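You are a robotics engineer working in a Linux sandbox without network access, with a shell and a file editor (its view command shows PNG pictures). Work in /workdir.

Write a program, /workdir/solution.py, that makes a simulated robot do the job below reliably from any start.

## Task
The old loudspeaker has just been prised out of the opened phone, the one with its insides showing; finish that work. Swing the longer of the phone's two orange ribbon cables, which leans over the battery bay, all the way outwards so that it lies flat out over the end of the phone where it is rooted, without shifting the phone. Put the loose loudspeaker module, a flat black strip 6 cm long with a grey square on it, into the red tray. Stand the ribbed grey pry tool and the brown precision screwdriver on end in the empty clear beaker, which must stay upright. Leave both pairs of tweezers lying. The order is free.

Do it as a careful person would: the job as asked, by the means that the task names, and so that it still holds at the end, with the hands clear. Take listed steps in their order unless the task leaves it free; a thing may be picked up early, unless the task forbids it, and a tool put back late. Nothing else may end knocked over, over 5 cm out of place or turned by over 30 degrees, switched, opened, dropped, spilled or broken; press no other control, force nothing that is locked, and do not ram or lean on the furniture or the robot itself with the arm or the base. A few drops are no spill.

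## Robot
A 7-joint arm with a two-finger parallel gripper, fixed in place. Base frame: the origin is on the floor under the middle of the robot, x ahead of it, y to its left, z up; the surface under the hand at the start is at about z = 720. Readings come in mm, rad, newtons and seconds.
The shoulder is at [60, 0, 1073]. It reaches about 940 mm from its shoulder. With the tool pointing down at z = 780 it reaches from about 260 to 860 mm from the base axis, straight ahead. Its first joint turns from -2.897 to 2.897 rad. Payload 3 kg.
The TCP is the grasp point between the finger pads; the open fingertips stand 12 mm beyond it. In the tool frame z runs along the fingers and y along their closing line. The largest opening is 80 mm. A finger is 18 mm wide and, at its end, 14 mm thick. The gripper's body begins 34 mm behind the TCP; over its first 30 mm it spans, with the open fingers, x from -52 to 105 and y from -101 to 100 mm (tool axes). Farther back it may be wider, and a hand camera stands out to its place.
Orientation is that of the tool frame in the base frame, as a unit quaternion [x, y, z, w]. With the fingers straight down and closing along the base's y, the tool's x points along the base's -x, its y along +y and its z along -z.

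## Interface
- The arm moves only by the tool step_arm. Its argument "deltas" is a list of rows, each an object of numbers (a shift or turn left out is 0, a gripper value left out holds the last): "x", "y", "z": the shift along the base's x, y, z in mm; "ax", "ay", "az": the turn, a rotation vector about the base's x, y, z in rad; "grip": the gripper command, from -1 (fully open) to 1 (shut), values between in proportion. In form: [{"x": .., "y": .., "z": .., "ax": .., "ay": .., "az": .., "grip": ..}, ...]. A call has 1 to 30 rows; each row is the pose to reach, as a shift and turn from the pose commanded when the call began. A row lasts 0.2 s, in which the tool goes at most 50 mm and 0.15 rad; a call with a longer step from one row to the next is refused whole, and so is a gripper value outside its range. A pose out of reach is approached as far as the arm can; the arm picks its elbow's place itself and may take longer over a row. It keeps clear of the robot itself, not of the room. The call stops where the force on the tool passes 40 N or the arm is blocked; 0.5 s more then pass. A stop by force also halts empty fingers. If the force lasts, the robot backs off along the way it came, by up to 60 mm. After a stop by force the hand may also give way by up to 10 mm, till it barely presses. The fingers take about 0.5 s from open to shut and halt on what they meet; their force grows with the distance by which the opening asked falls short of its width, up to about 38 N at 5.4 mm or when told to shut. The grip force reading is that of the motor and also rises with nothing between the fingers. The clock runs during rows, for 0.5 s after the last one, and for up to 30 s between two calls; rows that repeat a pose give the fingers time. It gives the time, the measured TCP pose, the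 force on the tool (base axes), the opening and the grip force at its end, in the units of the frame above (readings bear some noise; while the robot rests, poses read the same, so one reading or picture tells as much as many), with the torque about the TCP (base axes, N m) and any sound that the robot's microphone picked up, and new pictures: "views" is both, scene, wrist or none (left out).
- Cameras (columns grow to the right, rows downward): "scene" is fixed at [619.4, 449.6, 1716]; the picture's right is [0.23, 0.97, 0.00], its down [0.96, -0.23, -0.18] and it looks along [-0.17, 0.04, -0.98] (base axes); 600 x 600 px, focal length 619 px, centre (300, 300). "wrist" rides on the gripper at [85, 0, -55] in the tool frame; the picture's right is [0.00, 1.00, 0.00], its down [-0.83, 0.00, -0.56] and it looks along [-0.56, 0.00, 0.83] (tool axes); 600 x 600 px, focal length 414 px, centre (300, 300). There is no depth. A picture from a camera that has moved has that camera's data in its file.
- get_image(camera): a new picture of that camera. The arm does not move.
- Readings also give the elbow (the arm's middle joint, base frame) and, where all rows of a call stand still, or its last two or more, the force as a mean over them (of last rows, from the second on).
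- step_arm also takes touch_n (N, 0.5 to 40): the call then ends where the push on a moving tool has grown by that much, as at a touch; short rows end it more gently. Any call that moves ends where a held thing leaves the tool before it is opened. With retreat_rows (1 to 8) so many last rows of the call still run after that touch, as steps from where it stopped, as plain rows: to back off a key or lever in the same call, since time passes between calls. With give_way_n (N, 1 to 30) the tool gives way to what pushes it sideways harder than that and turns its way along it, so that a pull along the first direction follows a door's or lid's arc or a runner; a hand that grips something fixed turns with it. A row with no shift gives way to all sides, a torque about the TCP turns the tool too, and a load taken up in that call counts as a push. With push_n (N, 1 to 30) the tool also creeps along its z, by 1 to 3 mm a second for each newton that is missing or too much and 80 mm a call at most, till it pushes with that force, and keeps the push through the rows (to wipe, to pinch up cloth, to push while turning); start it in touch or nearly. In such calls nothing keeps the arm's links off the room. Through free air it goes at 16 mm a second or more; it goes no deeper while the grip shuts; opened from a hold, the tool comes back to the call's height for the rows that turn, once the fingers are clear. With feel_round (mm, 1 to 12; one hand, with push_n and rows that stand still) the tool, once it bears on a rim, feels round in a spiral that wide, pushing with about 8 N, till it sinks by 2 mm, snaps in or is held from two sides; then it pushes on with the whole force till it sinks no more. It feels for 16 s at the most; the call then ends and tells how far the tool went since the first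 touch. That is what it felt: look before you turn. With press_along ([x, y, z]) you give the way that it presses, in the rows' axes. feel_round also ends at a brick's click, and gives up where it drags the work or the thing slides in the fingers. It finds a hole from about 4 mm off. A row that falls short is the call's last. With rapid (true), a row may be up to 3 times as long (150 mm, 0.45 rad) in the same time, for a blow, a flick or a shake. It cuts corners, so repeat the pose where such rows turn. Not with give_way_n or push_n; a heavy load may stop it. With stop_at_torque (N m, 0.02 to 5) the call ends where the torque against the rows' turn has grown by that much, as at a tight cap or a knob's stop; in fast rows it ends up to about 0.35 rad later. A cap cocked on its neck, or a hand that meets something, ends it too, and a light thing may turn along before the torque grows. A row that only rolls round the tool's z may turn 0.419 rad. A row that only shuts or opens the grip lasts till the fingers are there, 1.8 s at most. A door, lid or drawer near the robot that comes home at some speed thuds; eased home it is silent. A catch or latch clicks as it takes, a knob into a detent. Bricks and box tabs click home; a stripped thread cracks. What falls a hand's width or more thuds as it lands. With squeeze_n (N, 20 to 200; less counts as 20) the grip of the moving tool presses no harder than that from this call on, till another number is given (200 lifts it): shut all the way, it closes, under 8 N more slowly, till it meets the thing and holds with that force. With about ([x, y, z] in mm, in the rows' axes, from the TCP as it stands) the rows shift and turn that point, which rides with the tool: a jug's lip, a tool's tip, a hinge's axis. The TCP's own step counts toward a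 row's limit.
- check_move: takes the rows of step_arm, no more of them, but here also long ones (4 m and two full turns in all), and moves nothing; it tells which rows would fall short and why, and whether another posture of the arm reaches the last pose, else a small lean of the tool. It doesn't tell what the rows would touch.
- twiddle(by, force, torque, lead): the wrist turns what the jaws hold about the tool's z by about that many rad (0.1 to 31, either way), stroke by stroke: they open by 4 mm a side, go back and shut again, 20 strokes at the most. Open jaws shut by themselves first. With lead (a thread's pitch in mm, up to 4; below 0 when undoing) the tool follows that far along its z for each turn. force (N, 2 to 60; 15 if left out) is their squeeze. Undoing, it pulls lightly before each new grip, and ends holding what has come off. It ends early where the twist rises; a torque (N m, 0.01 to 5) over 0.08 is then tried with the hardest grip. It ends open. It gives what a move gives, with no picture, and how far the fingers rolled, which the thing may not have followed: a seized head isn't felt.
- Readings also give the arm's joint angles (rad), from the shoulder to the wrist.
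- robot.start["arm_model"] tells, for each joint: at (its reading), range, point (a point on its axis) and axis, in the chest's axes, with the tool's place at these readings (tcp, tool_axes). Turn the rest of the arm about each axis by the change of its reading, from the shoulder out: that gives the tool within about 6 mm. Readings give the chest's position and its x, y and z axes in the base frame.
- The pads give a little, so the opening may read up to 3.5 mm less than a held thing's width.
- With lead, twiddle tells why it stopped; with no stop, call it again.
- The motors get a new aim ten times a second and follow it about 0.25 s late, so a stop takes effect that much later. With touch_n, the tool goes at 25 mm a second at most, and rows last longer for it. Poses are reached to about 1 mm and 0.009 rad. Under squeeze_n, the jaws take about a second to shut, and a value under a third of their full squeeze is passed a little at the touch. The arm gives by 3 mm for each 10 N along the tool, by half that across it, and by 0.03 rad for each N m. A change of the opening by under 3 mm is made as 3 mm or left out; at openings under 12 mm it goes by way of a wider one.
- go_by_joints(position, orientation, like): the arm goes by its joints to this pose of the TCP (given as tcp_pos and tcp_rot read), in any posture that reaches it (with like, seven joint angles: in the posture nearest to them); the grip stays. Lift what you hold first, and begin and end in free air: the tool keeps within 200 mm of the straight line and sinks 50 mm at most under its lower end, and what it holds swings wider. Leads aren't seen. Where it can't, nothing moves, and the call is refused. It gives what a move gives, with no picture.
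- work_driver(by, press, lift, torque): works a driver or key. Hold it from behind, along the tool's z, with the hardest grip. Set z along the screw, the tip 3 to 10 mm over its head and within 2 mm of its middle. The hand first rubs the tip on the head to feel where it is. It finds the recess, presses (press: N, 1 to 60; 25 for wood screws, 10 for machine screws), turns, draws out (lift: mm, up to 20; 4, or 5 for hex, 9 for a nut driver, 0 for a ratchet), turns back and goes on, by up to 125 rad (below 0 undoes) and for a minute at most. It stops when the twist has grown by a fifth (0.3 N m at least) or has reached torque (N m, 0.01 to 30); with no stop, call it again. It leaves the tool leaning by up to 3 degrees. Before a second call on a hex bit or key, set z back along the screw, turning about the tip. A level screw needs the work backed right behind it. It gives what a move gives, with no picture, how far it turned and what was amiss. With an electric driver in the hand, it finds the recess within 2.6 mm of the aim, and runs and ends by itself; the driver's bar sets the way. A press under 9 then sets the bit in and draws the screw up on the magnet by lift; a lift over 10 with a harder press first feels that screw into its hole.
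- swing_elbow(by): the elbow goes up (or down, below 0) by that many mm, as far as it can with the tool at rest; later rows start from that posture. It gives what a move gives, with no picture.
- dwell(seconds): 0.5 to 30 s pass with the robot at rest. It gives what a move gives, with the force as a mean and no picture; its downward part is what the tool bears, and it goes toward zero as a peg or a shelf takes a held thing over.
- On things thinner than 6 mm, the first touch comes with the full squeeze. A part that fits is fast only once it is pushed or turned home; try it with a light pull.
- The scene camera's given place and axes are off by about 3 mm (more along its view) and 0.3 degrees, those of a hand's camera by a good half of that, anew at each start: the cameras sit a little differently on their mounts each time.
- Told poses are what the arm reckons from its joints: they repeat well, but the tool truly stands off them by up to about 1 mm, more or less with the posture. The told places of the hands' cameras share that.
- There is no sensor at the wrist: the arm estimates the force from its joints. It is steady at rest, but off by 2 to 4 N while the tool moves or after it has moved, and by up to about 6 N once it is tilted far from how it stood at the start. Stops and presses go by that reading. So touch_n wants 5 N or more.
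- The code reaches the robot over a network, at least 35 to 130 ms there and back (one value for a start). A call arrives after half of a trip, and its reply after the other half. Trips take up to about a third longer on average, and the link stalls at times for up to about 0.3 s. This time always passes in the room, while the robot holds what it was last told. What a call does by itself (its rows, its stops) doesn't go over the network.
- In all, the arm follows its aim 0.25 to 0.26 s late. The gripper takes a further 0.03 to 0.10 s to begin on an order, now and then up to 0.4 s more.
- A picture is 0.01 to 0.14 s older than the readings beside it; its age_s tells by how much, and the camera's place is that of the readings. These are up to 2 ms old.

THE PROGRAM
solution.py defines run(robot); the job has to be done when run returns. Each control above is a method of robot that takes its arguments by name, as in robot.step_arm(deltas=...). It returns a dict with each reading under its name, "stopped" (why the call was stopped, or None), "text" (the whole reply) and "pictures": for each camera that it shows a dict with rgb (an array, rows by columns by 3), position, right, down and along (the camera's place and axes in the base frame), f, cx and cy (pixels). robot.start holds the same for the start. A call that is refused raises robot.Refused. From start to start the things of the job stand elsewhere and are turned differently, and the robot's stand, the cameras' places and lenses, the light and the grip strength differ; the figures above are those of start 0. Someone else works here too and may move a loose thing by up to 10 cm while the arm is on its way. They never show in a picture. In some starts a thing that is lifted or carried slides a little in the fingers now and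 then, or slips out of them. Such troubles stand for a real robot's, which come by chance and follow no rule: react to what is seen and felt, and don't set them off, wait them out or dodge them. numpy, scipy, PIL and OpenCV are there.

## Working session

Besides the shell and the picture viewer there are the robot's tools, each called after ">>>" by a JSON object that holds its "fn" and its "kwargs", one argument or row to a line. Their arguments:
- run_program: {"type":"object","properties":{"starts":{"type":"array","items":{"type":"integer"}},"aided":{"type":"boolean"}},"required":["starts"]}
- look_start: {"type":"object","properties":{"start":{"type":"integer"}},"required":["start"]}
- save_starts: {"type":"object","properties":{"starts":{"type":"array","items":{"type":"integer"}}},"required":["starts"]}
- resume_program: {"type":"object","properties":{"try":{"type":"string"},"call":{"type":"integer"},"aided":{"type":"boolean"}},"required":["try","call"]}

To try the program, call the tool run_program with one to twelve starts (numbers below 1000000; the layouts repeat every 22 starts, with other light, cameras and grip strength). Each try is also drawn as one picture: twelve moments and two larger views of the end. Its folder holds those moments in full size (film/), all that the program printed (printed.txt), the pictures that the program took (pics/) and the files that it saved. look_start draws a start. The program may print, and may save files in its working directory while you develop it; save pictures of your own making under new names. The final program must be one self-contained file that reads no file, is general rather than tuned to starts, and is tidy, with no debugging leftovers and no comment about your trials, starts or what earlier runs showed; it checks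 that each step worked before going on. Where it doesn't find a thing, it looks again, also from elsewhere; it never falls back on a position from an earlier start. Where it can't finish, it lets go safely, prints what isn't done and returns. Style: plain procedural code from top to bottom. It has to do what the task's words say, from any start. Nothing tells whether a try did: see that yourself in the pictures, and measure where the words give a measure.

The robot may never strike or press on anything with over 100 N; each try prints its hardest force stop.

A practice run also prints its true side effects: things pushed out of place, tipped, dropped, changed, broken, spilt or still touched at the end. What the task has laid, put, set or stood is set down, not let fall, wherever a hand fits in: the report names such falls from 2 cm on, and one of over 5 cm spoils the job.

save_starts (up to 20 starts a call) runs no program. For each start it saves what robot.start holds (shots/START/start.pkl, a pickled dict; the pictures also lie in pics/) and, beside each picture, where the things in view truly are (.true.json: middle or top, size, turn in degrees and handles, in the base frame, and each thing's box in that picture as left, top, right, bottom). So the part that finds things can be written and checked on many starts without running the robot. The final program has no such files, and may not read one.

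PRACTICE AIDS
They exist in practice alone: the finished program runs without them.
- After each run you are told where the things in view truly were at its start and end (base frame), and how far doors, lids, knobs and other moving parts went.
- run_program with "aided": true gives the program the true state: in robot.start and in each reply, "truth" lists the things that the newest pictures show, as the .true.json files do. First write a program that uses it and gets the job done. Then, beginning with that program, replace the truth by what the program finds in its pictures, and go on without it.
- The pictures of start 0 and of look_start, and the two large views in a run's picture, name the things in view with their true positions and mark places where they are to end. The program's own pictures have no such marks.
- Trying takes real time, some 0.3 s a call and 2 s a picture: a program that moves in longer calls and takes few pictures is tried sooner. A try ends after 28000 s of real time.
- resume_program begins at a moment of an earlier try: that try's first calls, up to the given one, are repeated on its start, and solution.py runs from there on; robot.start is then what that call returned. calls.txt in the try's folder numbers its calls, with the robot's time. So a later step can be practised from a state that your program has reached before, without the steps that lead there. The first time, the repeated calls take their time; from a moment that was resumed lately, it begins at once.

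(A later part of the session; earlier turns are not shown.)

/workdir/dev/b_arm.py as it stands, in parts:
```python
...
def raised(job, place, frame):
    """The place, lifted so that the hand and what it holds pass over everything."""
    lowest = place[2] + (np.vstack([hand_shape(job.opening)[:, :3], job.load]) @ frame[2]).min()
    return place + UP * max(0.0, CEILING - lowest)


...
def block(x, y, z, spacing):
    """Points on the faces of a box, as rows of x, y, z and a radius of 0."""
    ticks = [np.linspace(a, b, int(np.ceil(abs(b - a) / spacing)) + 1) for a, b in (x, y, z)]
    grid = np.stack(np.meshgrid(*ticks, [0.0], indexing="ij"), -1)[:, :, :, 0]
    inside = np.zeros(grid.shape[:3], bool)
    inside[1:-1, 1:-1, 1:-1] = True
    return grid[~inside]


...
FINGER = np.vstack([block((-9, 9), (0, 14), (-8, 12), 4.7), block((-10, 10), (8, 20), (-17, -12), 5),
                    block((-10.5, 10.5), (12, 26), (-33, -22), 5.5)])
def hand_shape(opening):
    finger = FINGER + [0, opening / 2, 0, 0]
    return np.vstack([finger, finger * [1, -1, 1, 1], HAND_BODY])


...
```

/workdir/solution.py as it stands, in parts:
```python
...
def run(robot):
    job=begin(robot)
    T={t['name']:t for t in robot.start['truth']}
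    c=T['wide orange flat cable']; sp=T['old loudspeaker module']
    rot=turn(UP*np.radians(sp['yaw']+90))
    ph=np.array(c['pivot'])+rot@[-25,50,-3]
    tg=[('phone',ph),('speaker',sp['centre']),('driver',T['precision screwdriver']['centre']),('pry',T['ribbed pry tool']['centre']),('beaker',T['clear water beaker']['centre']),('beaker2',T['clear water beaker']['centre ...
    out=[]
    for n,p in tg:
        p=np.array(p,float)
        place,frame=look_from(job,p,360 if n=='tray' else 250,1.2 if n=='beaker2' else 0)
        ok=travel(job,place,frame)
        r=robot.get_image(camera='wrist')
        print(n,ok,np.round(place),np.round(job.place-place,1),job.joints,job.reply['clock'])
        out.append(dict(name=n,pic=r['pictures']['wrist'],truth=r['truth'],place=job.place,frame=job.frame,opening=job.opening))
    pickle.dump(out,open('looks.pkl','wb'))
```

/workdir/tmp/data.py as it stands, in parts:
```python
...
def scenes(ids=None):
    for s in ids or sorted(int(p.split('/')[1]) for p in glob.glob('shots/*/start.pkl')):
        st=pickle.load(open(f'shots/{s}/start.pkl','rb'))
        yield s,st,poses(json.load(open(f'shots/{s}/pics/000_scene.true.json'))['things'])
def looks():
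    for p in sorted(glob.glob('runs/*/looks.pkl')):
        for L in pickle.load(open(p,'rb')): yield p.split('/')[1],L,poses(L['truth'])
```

View /workdir/tmp/a.png

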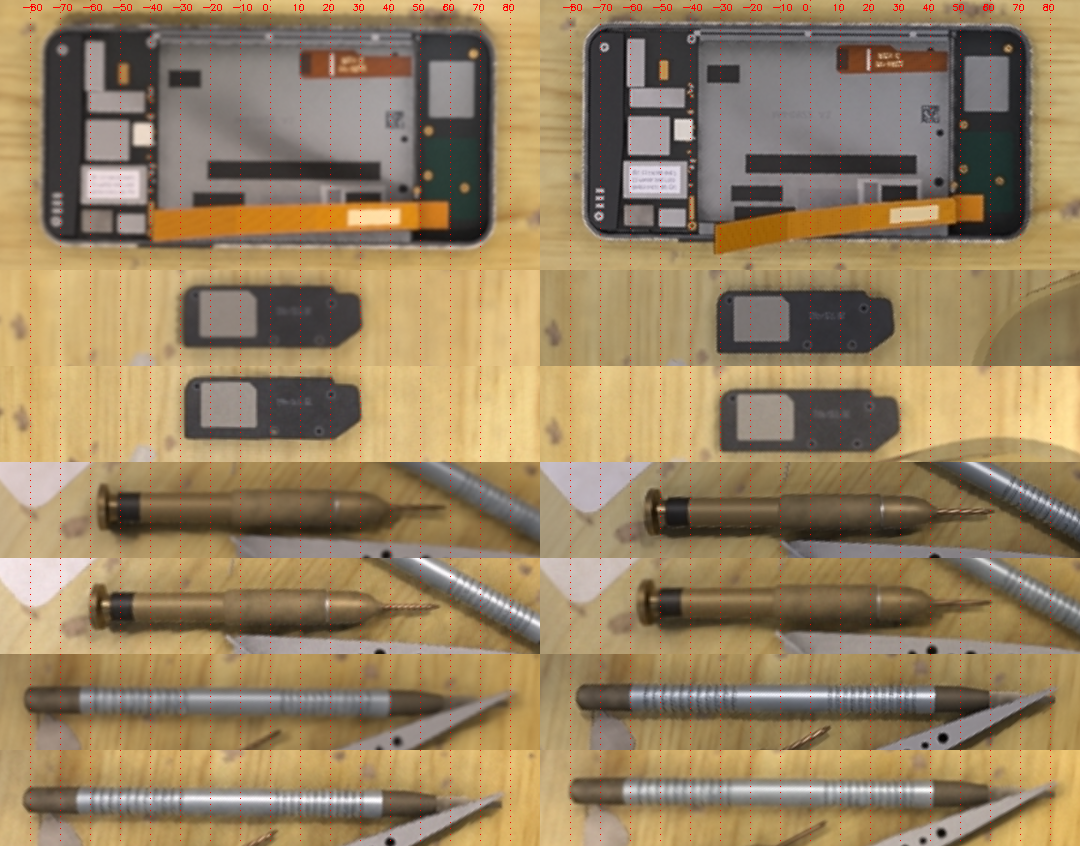

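```bash
cd /workdir; cat > dev/a_head.py <<'E'
"""Finishes the phone job: ribbon cable out flat, loudspeaker into the tray, two tools into the beaker.

Lengths are in mm and angles in rad, in the robot's base frame unless a comment says otherwise.
"""
from itertools import product
from types import SimpleNamespace

import cv2
import numpy as np
from scipy import ndimage
from scipy.spatial.transform import Rotation

UP = np.array([0.0, 0.0, 1.0])
TABLE = 720.0
CEILING = TABLE + 175.0                           # the things around the work stay under this
CAMERA_AT = np.array([85.0, 0.0, -55.0])          # hand camera, tool frame
CAMERA_ALONG = np.array([-0.563, 0.0, 0.826])

BEAKER_RADIUS, BEAKER_FOOT, BEAKER_HEIGHT, BEAKER_FLOOR = 39.5, 36.0, 115.0, 4.0
TRAY_HALF, TRAY_HEIGHT, TRAY_FLOOR = np.array([120.0, 95.0]), 50.0, 3.0

# Colours are log brightness, redness and blueness, each relative to the table's wood.
BLACK, GREY, STEEL = (-0.95, -0.11, 0.39), (-0.15, -0.1, 0.35), (-0.15, -0.16, 0.42)
GREEN, COPPER, RED = (-1.0, -0.3, 0.33), (-0.65, 0.23, 0.1), (-0.95, 0.75, 0.33)
BRONZE, DARK_BRONZE, DULL_BROWN = (-0.35, 0.02, 0.1), (-0.7, 0.02, 0.12), (-0.65, -0.03, 0.23)

# Each thing as seen from above: the height of its outline over the table, the map scale for a search,
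# the least match that counts, and its patches (from and to along it, from and to across it, colour).
PHONE = SimpleNamespace(name="opened phone", height=5.0, scale=3.0, least=0.7, patches=[
    (-75, 75, -36.5, 36.5, BLACK), (-37, 48, -33, 35, GREY), (-21, 36, 9, 14, BLACK), (10, 47, -28, -20, COPPER),
    (-61, -42, -6, 22, GREY), (-61, -54, -31, -9, GREY), (53, 68, -25, -7, GREY), (50, 72, 0, 22, GREEN)])
TRAY = SimpleNamespace(name="red tray", height=TRAY_HEIGHT, scale=4.0, least=0.75, patches=[
    (-120, 120, -95, 95, RED)])
SPEAKER = SimpleNamespace(name="loudspeaker", height=3.0, scale=1.6, least=0.7, patches=[
    (-29.5, 21, -10.5, 10.5, BLACK), (21, 29.5, -8, 6, BLACK), (-24, -6, -8.5, 6.5, GREY)])
DRIVER = SimpleNamespace(name="screwdriver", height=6.5, scale=1.6, least=0.6, patches=[
    (-54, -13, -5, 5, DARK_BRONZE), (-13, 30, -6.2, 6.2, DARK_BRONZE), (30, 38, -4, 4, DARK_BRONZE),
    (-44, 33, -2.8, 2.8, BRONZE), (38, 58.5, -0.8, 0.8, BRONZE), (-58.5, -54, -7.5, 7.5, DARK_BRONZE),
    (-51, -44, -4.8, 4.8, BLACK)])
PRY = SimpleNamespace(name="pry tool", height=4.5, scale=1.6, least=0.6, patches=[
    (-80, 50, -4.5, 4.5, DULL_BROWN), (50, 58, -3.3, 3.3, DULL_BROWN), (-63, 40, -4.5, 4.5, (-0.5, -0.16, 0.42)),
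    (-63, 40, -2.5, 2.5, STEEL), (58, 80, -2, 2, (-0.2, -0.04, 0.2))])

E
cat > dev/c_see.py <<'E'

# ---------------------------------------------------------------- pictures

def project(view, points):
    """Columns and rows at which the view shows points."""
    offset = points - view.position
    depth = np.maximum(offset @ view.along, 1e-3)
    return (view.cx - 0.5 + view.f * (offset @ view.right) / depth,
            view.cy - 0.5 + view.f * (offset @ view.down) / depth)


def blur(image, sigma):
    return cv2.GaussianBlur(image.astype(np.float32), (0, 0), sigma)


def read_picture(job, picture, camera):
    """A picture as colours relative to the wood, with a fourth layer that is 0 where the hand is in the way."""
    view = SimpleNamespace(**{key: np.asarray(picture[key], float)
                              for key in ("position", "right", "down", "along", "f", "cx", "cy")})
    logs = np.log(picture["rgb"].astype(np.float32) + 12)
    colours = np.dstack([logs[..., 1], logs[..., 0] - logs[..., 1], logs[..., 2] - logs[..., 1]])
    light, red, blue = np.moveaxis(blur(colours, 1.2), 2, 0)
    wood = (light > 4.2) & (red > -0.08) & (red < 0.33) & (blue > -0.75) & (blue < -0.17)
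    colours -= np.median(colours[wood], 0) if wood.sum() > 2000 else np.float32([5.2, 0.12, -0.38])
    small = cv2.resize(np.dstack([colours[..., 0] * wood, wood]).astype(np.float32), None, fx=0.2, fy=0.2,
                       interpolation=cv2.INTER_AREA)
    small = blur(small, 7)
    colours[..., 0] -= cv2.resize(small[..., 0] / (small[..., 1] + 0.01), wood.shape[::-1])
    free = np.ones(wood.shape, np.uint8)
    if camera == "wrist":
        finger = FINGER + [0, job.opening / 2, 0]
        for part in (finger, finger * [1, -1, 1], job.load):
            if len(part):
                outline = np.clip(np.column_stack(project(view, job.place + part @ job.frame.T)), -3000, 3000)
                cv2.fillConvexPoly(free, cv2.convexHull(outline.astype(np.int32)), 0)
        free = cv2.erode(free, np.ones((25, 25), np.uint8))
    view.layers = np.dstack([colours * free[..., None], free]).astype(np.float32)
    return view


def take(job, camera):
    return read_picture(job, job.robot.get_image(camera=camera)["pictures"][camera], camera)


def sample(view, points, layers=None):
    """The view's layers at a table of points."""
    columns, rows = (np.clip(values, -9, 9999).astype(np.float32) for values in project(view, points))
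    return cv2.remap(view.layers if layers is None else layers, columns, rows, cv2.INTER_LINEAR)


def flatten(view, centre, half, scale, height):
    """The view as a square map (rows along y, columns along x) of a level over the table, and its ticks."""
    ticks = np.arange(-round(half / scale), round(half / scale) + 1) * scale
    x, y = np.meshgrid(centre[0] + ticks, centre[1] + ticks)
    pixels = scale * view.f / (view.position[2] - TABLE)
    layers = blur(view.layers, 0.4 * pixels) if pixels > 1.3 else view.layers
    return sample(view, np.dstack([x, y, np.full(x.shape, TABLE + height)]), layers), x, y


def is_red(layers):
    return (layers[..., 1] > 0.3) & (layers[..., 2] > 0.1)


def is_clutter(layers):
    """Where something other than wood shows; glare and light shadows count as wood."""
    light, red, blue = layers[..., 0], layers[..., 1], layers[..., 2]
    return (light < -0.55) | (np.abs(red) > 0.2) | (blue < -0.35) | (blue > 0.22 + np.clip(light, 0, 0.12))


def stencil(shape, scale, softness):
    """The shape painted on wood, and the weight of each of its pixels."""
    margin = 2.0 * shape.scale + 2.0
    half = np.ceil((np.hypot(*np.abs([p[:4] for p in shape.patches]).max(0)[[0, 2]]) + margin + 2) / scale)
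    u, v = np.meshgrid(*[np.arange(-half, half + 1) * scale] * 2)
    paint, weight = np.zeros(u.shape + (3,)), np.zeros(u.shape)
    for u0, u1, v0, v1, colour in shape.patches:
        along, across = np.minimum(u - u0, u1 - u), np.minimum(v - v0, v1 - v)
        cover = (np.clip(along / scale + 0.5, 0, 1) * np.clip(across / scale + 0.5, 0, 1))[..., None]
        paint += cover * (colour - paint)
        weight = np.maximum(weight, np.clip((np.minimum(along, across) + margin) / scale, 0, 1))
    return blur(paint, max(0.3, softness / scale)), weight.astype(np.float32)


def match(view, shape, centre, half, scale, headings, count=1):
    """The best places for a shape within a square of the table, each with its heading and a score up to 1."""
    emphasis = np.float32([1.0, 2.0, 2.0])
    paint, weight = stencil(shape, scale, 0.7 * (view.position[2] - TABLE) / view.f)
    rim = len(weight) // 2
    layers, x, y = flatten(view, centre, half + rim * scale, scale, shape.height)
    if shape is TRAY:
        foot = flatten(view, centre, half + rim * scale, scale, 0.4 * shape.height)[0]
        colours = (is_red(layers) & (is_red(foot) | (foot[..., 3] < 0.5)))[..., None] * np.float32(RED)
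    else:
        colours = np.clip(layers[..., :3], [-1.1, -0.35, -0.2], [0.15, 0.3, 0.5]) * ~is_red(layers)[..., None]
    colours, paint = (colours * emphasis).astype(np.float32), paint * emphasis
    energy, seen = (colours ** 2).sum(2), 0.3 + 0.7 * layers[..., 3]
    x, y = x[rim:-rim, rim:-rim], y[rim:-rim, rim:-rim]
    best, best_heading = np.zeros(x.shape), np.zeros(x.shape)
    for heading in headings:
        spin = cv2.getRotationMatrix2D((rim, rim), -np.degrees(heading), 1)
        turned, mask = (cv2.warpAffine(image, spin, weight.shape) for image in (paint, weight))
        shared = cv2.matchTemplate(colours, turned * mask[..., None], cv2.TM_CCORR)
        score = 2 * shared / (cv2.matchTemplate(energy, mask, cv2.TM_CCORR)
                              + cv2.matchTemplate(seen, (turned ** 2).sum(2) * mask, cv2.TM_CCORR))
        best_heading[score > best] = heading
        best = np.maximum(best, score)
    found = []
    for _ in range(count):
        at = np.unravel_index(best.argmax(), best.shape)
        found.append(SimpleNamespace(place=np.array([x[at], y[at], TABLE]), heading=best_heading[at], score=best[at]))
        best[np.hypot(x - x[at], y - y[at]) < 40] = 0
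    return found


def refine(view, shape, guess):
    fine = max(0.5, shape.scale / 4)
    headings = guess.heading + np.arange(-0.08, 0.081, 0.01)
    return match(view, shape, guess.place, 4 * shape.scale, fine, headings)[0]


def search(view, shape, centre, half, count=1):
    """The likeliest places for a shape at any heading, best first."""
    guesses = match(view, shape, centre, half, shape.scale, np.arange(0, 2 * np.pi, np.pi / 36), count + 1)
    return sorted((refine(view, shape, guess) for guess in guesses), key=lambda found: -found.score)[:count]


def beaker_scores(view, places, gap):
    """How well the faint edges of the beaker's foot and rim show, for each of the places."""
    ring = np.column_stack([np.cos(np.arange(48) * np.pi / 24), np.sin(np.arange(48) * np.pi / 24), np.zeros(48)])
    eye = view.position
    smooth = blur(view.layers, max(0.6, 0.4 * gap * view.f / (eye[2] - TABLE)))
    light = np.where(is_clutter(smooth) | (smooth[..., 3] < 0.99), np.nan, smooth[..., 0]).astype(np.float32)
    shades, tints = [], []
    for side in (-gap, gap):
        offsets = np.vstack([ring * (BEAKER_FOOT + side), ring * (BEAKER_RADIUS + 0.8 * side) + UP * BEAKER_HEIGHT])
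        points = places[:, None] + offsets
        rays = (points - eye)[..., :2] / (eye[2] - points[..., 2:])
        spans = [np.linalg.norm(eye[:2] + rays * (eye[2] - TABLE - share * BEAKER_HEIGHT) - places[:, None, :2], axis=2)
                 - BEAKER_FOOT - share * (BEAKER_RADIUS - BEAKER_FOOT) for share in (0, 0.25, 0.5, 0.75, 1)]
        tints.append((np.min(spans, 0) < 0) & (np.max(spans, 0) > 0))
        shades.append(np.where(sample(view, points)[..., 3] > 0.99, sample(view, points, light), np.nan))
    expected = tints[1].astype(float) - tints[0]
    step = np.nan_to_num(np.clip((shades[0] - shades[1]) / 0.08, -1, 1))
    return (expected * step).sum(1) / np.maximum(np.abs(expected).sum(1), 48)


def search_beaker(view, centre, half, count=1):
    """The likeliest places for the beaker, best first."""
    layers, x, y = flatten(view, centre, half, 3.0, 0.0)
    wood = blur(~is_clutter(layers) * layers[..., 3], 8) > 0.4
    places = np.column_stack([x[wood], y[wood], np.full(wood.sum(), TABLE)])
    if not len(places):
        return [SimpleNamespace(place=np.array(centre), heading=0.0, score=0.0)]
    scores = np.hstack([beaker_scores(view, places[k:k + 5000], 3.0) for k in range(0, len(places), 5000)])
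    nudges = np.array([(a, b, 0) for a, b in product(np.arange(-3, 3.1, 0.5), repeat=2)])
    found = []
    for _ in range(count):
        guess = places[scores.argmax()]
        fine = beaker_scores(view, guess + nudges, 2.5)
        close = fine >= fine.max() - 0.03
        found.append(SimpleNamespace(place=guess + nudges[close].mean(0), heading=0.0, score=fine.max()))
        scores[np.linalg.norm(places - guess, axis=1) < 50] = -1
    return sorted(found, key=lambda beaker: -beaker.score)

E
python3 - <<'E'
import re
s=open('dev/b_arm.py').read()
s=s.replace('''"""Points on the faces of a box, as rows of x, y, z and a radius of 0."""''','''"""Points on the faces of a box."""''')
s=s.replace('''np.stack(np.meshgrid(*ticks, [0.0], indexing="ij"), -1)[:, :, :, 0]''','''np.stack(np.meshgrid(*ticks, indexing="ij"), -1)''')
s=s.replace("FINGER + [0, opening / 2, 0, 0]","FINGER + [0, opening / 2, 0]").replace("[1, -1, 1, 1]","[1, -1, 1]").replace("hand_shape(job.opening)[:, :3]","hand_shape(job.opening)")
open('dev/b_arm.py','w').write(s)
E
cat dev/a_head.py dev/b_arm.py dev/c_see.py > solution.py
cat > tmp/evalsee.py <<'E'
import sys,time; sys.path.insert(0,'tmp'); sys.path.insert(0,'.')
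from data import *
import solution as S
from types import SimpleNamespace as NS
SH=dict(phone=S.PHONE,speaker=S.SPEAKER,driver=S.DRIVER,pry=S.PRY,tray=S.TRAY)
def rep(k,F,P):
    e=np.linalg.norm(F[0].place[:2]-P[k][0][:2]); da=(np.degrees(F[0].heading-P[k][1])+180)%360-180
    if k=='tray': da=(da+90)%180-90
    if k=='beaker': da=0
    return '%s%s %.2f/%.2f e%.1f a%.0f'%('!!' if e>14 or abs(da)>8 else '',k[:3],F[0].score,F[1].score,e,da)
if 'w' in sys.argv[1]:
  for n,L,P in looks():
    k=L['name'].strip('2'); job=NS(place=L['place'],frame=L['frame'],opening=L['opening'],load=np.zeros((0,3)))
    v=S.read_picture(job,L['pic'],'wrist'); t=time.time()
    F=S.search_beaker(v,P[k][0]+[20,10,0],130,2) if k=='beaker' else S.search(v,SH[k],P[k][0]+[20,10,0],130,2)
    print(n,rep(k,F,P),'%.1fs'%(time.time()-t),end='\n' if k=='tray' else ' | ')
if 's' in sys.argv[1]:
  for s,st,P in scenes(eval(sys.argv[2]) if len(sys.argv)>2 else None):
    v=S.read_picture(None,st['pictures']['scene'],'scene'); c=v.position+v.along*(S.TABLE-v.position[2])/v.along[2]
    o=[];t=time.time()
    for k in (sys.argv[3].split(',') if len(sys.argv)>3 else list(SH)+['beaker']):
        F=S.search_beaker(v,c,520,2) if k=='beaker' else S.search(v,SH[k],c,520,2)
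        o.append(rep(k,F,P))
    print(s,' | '.join(o),'%.0fs'%(time.time()-t),flush=True)
E
python3 tmp/evalsee.py ws "range(22)"
```

```text
006_start15 pho 0.86/0.68 e0.6 a0 2.4s | 006_start15 spe 0.98/0.80 e0.7 a0 1.8s | 006_start15 dri 0.70/0.58 e1.6 a-1 3.1s | 006_start15 !!pry 0.88/0.83 e23.5 a-179 5.3s | 006_start15 bea 0.94/0.25 e3.2 a0 1.2s | 006_start15 bea 0.34/0.29 e7.2 a0 1.0s | 006_start15 tra 1.00/0.94 e0.0 a0 3.8s
006_start20 pho 0.86/0.61 e2.1 a0 2.6s | 006_start20 spe 0.98/0.75 e2.0 a1 1.7s | 006_start20 dri 0.68/0.53 e2.6 a-0 3.0s | 006_start20 !!pry 0.87/0.81 e25.2 a-179 4.7s | 006_start20 bea 0.94/0.32 e0.6 a0 1.0s | 006_start20 bea 0.53/0.33 e4.1 a0 1.2s | 006_start20 tra 0.99/0.94 e1.4 a-0 3.9s
006_start21 pho 0.86/0.61 e1.4 a-0 2.4s | 006_start21 spe 0.98/0.73 e2.3 a1 1.6s | 006_start21 dri 0.69/0.59 e4.0 a-0 2.9s | 006_start21 !!pry 0.85/0.79 e21.2 a-180 5.6s | 006_start21 bea 0.97/0.24 e2.1 a0 1.1s | 006_start21 bea 0.97/0.29 e0.8 a0 1.1s | 006_start21 tra 0.99/0.93 e0.0 a0 3.9s
006_start5 pho 0.86/0.62 e2.0 a0 2.4s | 006_start5 spe 0.97/0.73 e2.0 a1 1.7s | 006_start5 dri 0.68/0.57 e1.5 a0 3.1s | 006_start5 pry 0.87/0.83 e2.2 a1 5.1s | 006_start5 bea 0.94/0.22 e2.2 a0 1.3s | 006_start5 bea 0.89/0.34 e1.3 a0 1.2s | 006_start5 tra 1.00/0.93 e1.4 a0 3.8s
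0 pho 0.86/0.84 e3.6 a0 | spe 0.96/0.82 e3.1 a0 | dri 0.71/0.63 e3.6 a0 | !!pry 0.83/0.77 e23.8 a-180 | tra 0.99/0.93 e1.6 a0 | bea 0.94/0.36 e3.9 a0 51s
1 pho 0.86/0.81 e10.2 a0 | spe 0.96/0.83 e9.0 a0 | dri 0.67/0.59 e5.8 a0 | !!pry 0.86/0.74 e32.4 a-179 | tra 0.99/0.93 e10.3 a-0 | bea 0.93/0.33 e9.9 a0 62s
2 pho 0.87/0.85 e4.2 a0 | spe 0.97/0.83 e4.2 a1 | !!dri 0.74/0.73 e620.6 a-149 | pry 0.84/0.79 e6.3 a1 | tra 0.98/0.92 e2.0 a0 | bea 0.93/0.46 e4.4 a0 63s
3 pho 0.86/0.84 e8.0 a0 | spe 0.96/0.83 e7.9 a1 | dri 0.73/0.70 e5.0 a0 | !!pry 0.86/0.79 e29.8 a-179 | tra 0.99/0.93 e7.1 a1 | bea 0.96/0.35 e6.4 a0 65s
4 pho 0.86/0.81 e3.7 a0 | spe 0.97/0.83 e4.1 a1 | dri 0.77/0.68 e5.7 a-0 | !!pry 0.90/0.85 e19.1 a-179 | tra 0.99/0.93 e5.1 a0 | bea 0.96/0.39 e5.5 a0 57s
5 pho 0.85/0.83 e8.2 a0 | spe 0.95/0.82 e7.3 a0 | dri 0.71/0.63 e5.9 a0 | !!pry 0.85/0.80 e29.2 a-179 | tra 0.99/0.93 e6.5 a0 | bea 0.86/0.38 e5.3 a0 63s
6 pho 0.85/0.81 e4.6 a0 | spe 0.97/0.83 e3.7 a1 | dri 0.76/0.61 e1.6 a0 | !!pry 0.89/0.84 e24.2 a-179 | tra 0.99/0.93 e3.8 a0 | bea 0.94/0.34 e0.9 a0 60s
7 pho 0.85/0.84 e2.4 a0 | spe 0.95/0.82 e1.1 a1 | dri 0.77/0.74 e1.0 a-1 | !!pry 0.84/0.78 e23.2 a-179 | tra 0.99/0.93 e1.8 a0 | bea 0.89/0.34 e0.4 a0 66s
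Still running in the background as job /tmp/bash_jobs.1000/9b476d9ee6c2 (pid 1590).
```

```bash
kill -- -$(cat /tmp/bash_jobs.1000/9b476d9ee6c2/pid) 2>/dev/null; cd /workdir; ls; ls dev tmp runs; cat dev/a_head.py
```

```text
dev
pics
runs
shots
solution.py
start0
tmp
dev:
a_head.py
b_arm.py
c_see.py
z_collect.py

runs:
003_start0
004_start2
005_start2
006_start15
006_start20
006_start21
006_start5

tmp:
a.png
b.png
base.py
data.py
evalsee.py
handgeo.py
lib.py
m0.png
m1.png
m2.png
m3.png
m4.png
m5.png
mont.py
ov.py
ov2.py
"""Finishes the phone job: ribbon cable out flat, loudspeaker into the tray, two tools into the beaker.

Lengths are in mm and angles in rad, in the robot's base frame unless a comment says otherwise.
"""
from itertools import product
from types import SimpleNamespace

import cv2
import numpy as np
from scipy import ndimage
from scipy.spatial.transform import Rotation

UP = np.array([0.0, 0.0, 1.0])
TABLE = 720.0
CEILING = TABLE + 175.0                           # the things around the work stay under this
CAMERA_AT = np.array([85.0, 0.0, -55.0])          # hand camera, tool frame
CAMERA_ALONG = np.array([-0.563, 0.0, 0.826])

BEAKER_RADIUS, BEAKER_FOOT, BEAKER_HEIGHT, BEAKER_FLOOR = 39.5, 36.0, 115.0, 4.0
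TRAY_HALF, TRAY_HEIGHT, TRAY_FLOOR = np.array([120.0, 95.0]), 50.0, 3.0

# Colours are log brightness, redness and blueness, each relative to the table's wood.
BLACK, GREY, STEEL = (-0.95, -0.11, 0.39), (-0.15, -0.1, 0.35), (-0.15, -0.16, 0.42)
GREEN, COPPER, RED = (-1.0, -0.3, 0.33), (-0.65, 0.23, 0.1), (-0.95, 0.75, 0.33)
BRONZE, DARK_BRONZE, DULL_BROWN = (-0.35, 0.02, 0.1), (-0.7, 0.02, 0.12), (-0.65, -0.03, 0.23)

# Each thing as seen from above: the height of its outline over the table, the map scale for a search,
# the least match that counts, and its patches (from and to along it, from and to across it, colour).
PHONE = SimpleNamespace(name="opened phone", height=5.0, scale=3.0, least=0.7, patches=[
    (-75, 75, -36.5, 36.5, BLACK), (-37, 48, -33, 35, GREY), (-21, 36, 9, 14, BLACK), (10, 47, -28, -20, COPPER),
    (-61, -42, -6, 22, GREY), (-61, -54, -31, -9, GREY), (53, 68, -25, -7, GREY), (50, 72, 0, 22, GREEN)])
TRAY = SimpleNamespace(name="red tray", height=TRAY_HEIGHT, scale=4.0, least=0.75, patches=[
    (-120, 120, -95, 95, RED)])
SPEAKER = SimpleNamespace(name="loudspeaker", height=3.0, scale=1.6, least=0.7, patches=[
    (-29.5, 21, -10.5, 10.5, BLACK), (21, 29.5, -8, 6, BLACK), (-24, -6, -8.5, 6.5, GREY)])
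DRIVER = SimpleNamespace(name="screwdriver", height=6.5, scale=1.6, least=0.6, patches=[
    (-54, -13, -5, 5, DARK_BRONZE), (-13, 30, -6.2, 6.2, DARK_BRONZE), (30, 38, -4, 4, DARK_BRONZE),
    (-44, 33, -2.8, 2.8, BRONZE), (38, 58.5, -0.8, 0.8, BRONZE), (-58.5, -54, -7.5, 7.5, DARK_BRONZE),
    (-51, -44, -4.8, 4.8, BLACK)])
PRY = SimpleNamespace(name="pry tool", height=4.5, scale=1.6, least=0.6, patches=[
    (-80, 50, -4.5, 4.5, DULL_BROWN), (50, 58, -3.3, 3.3, DULL_BROWN), (-63, 40, -4.5, 4.5, (-0.5, -0.16, 0.42)),
    (-63, 40, -2.5, 2.5, STEEL), (58, 80, -2, 2, (-0.2, -0.04, 0.2))])
```

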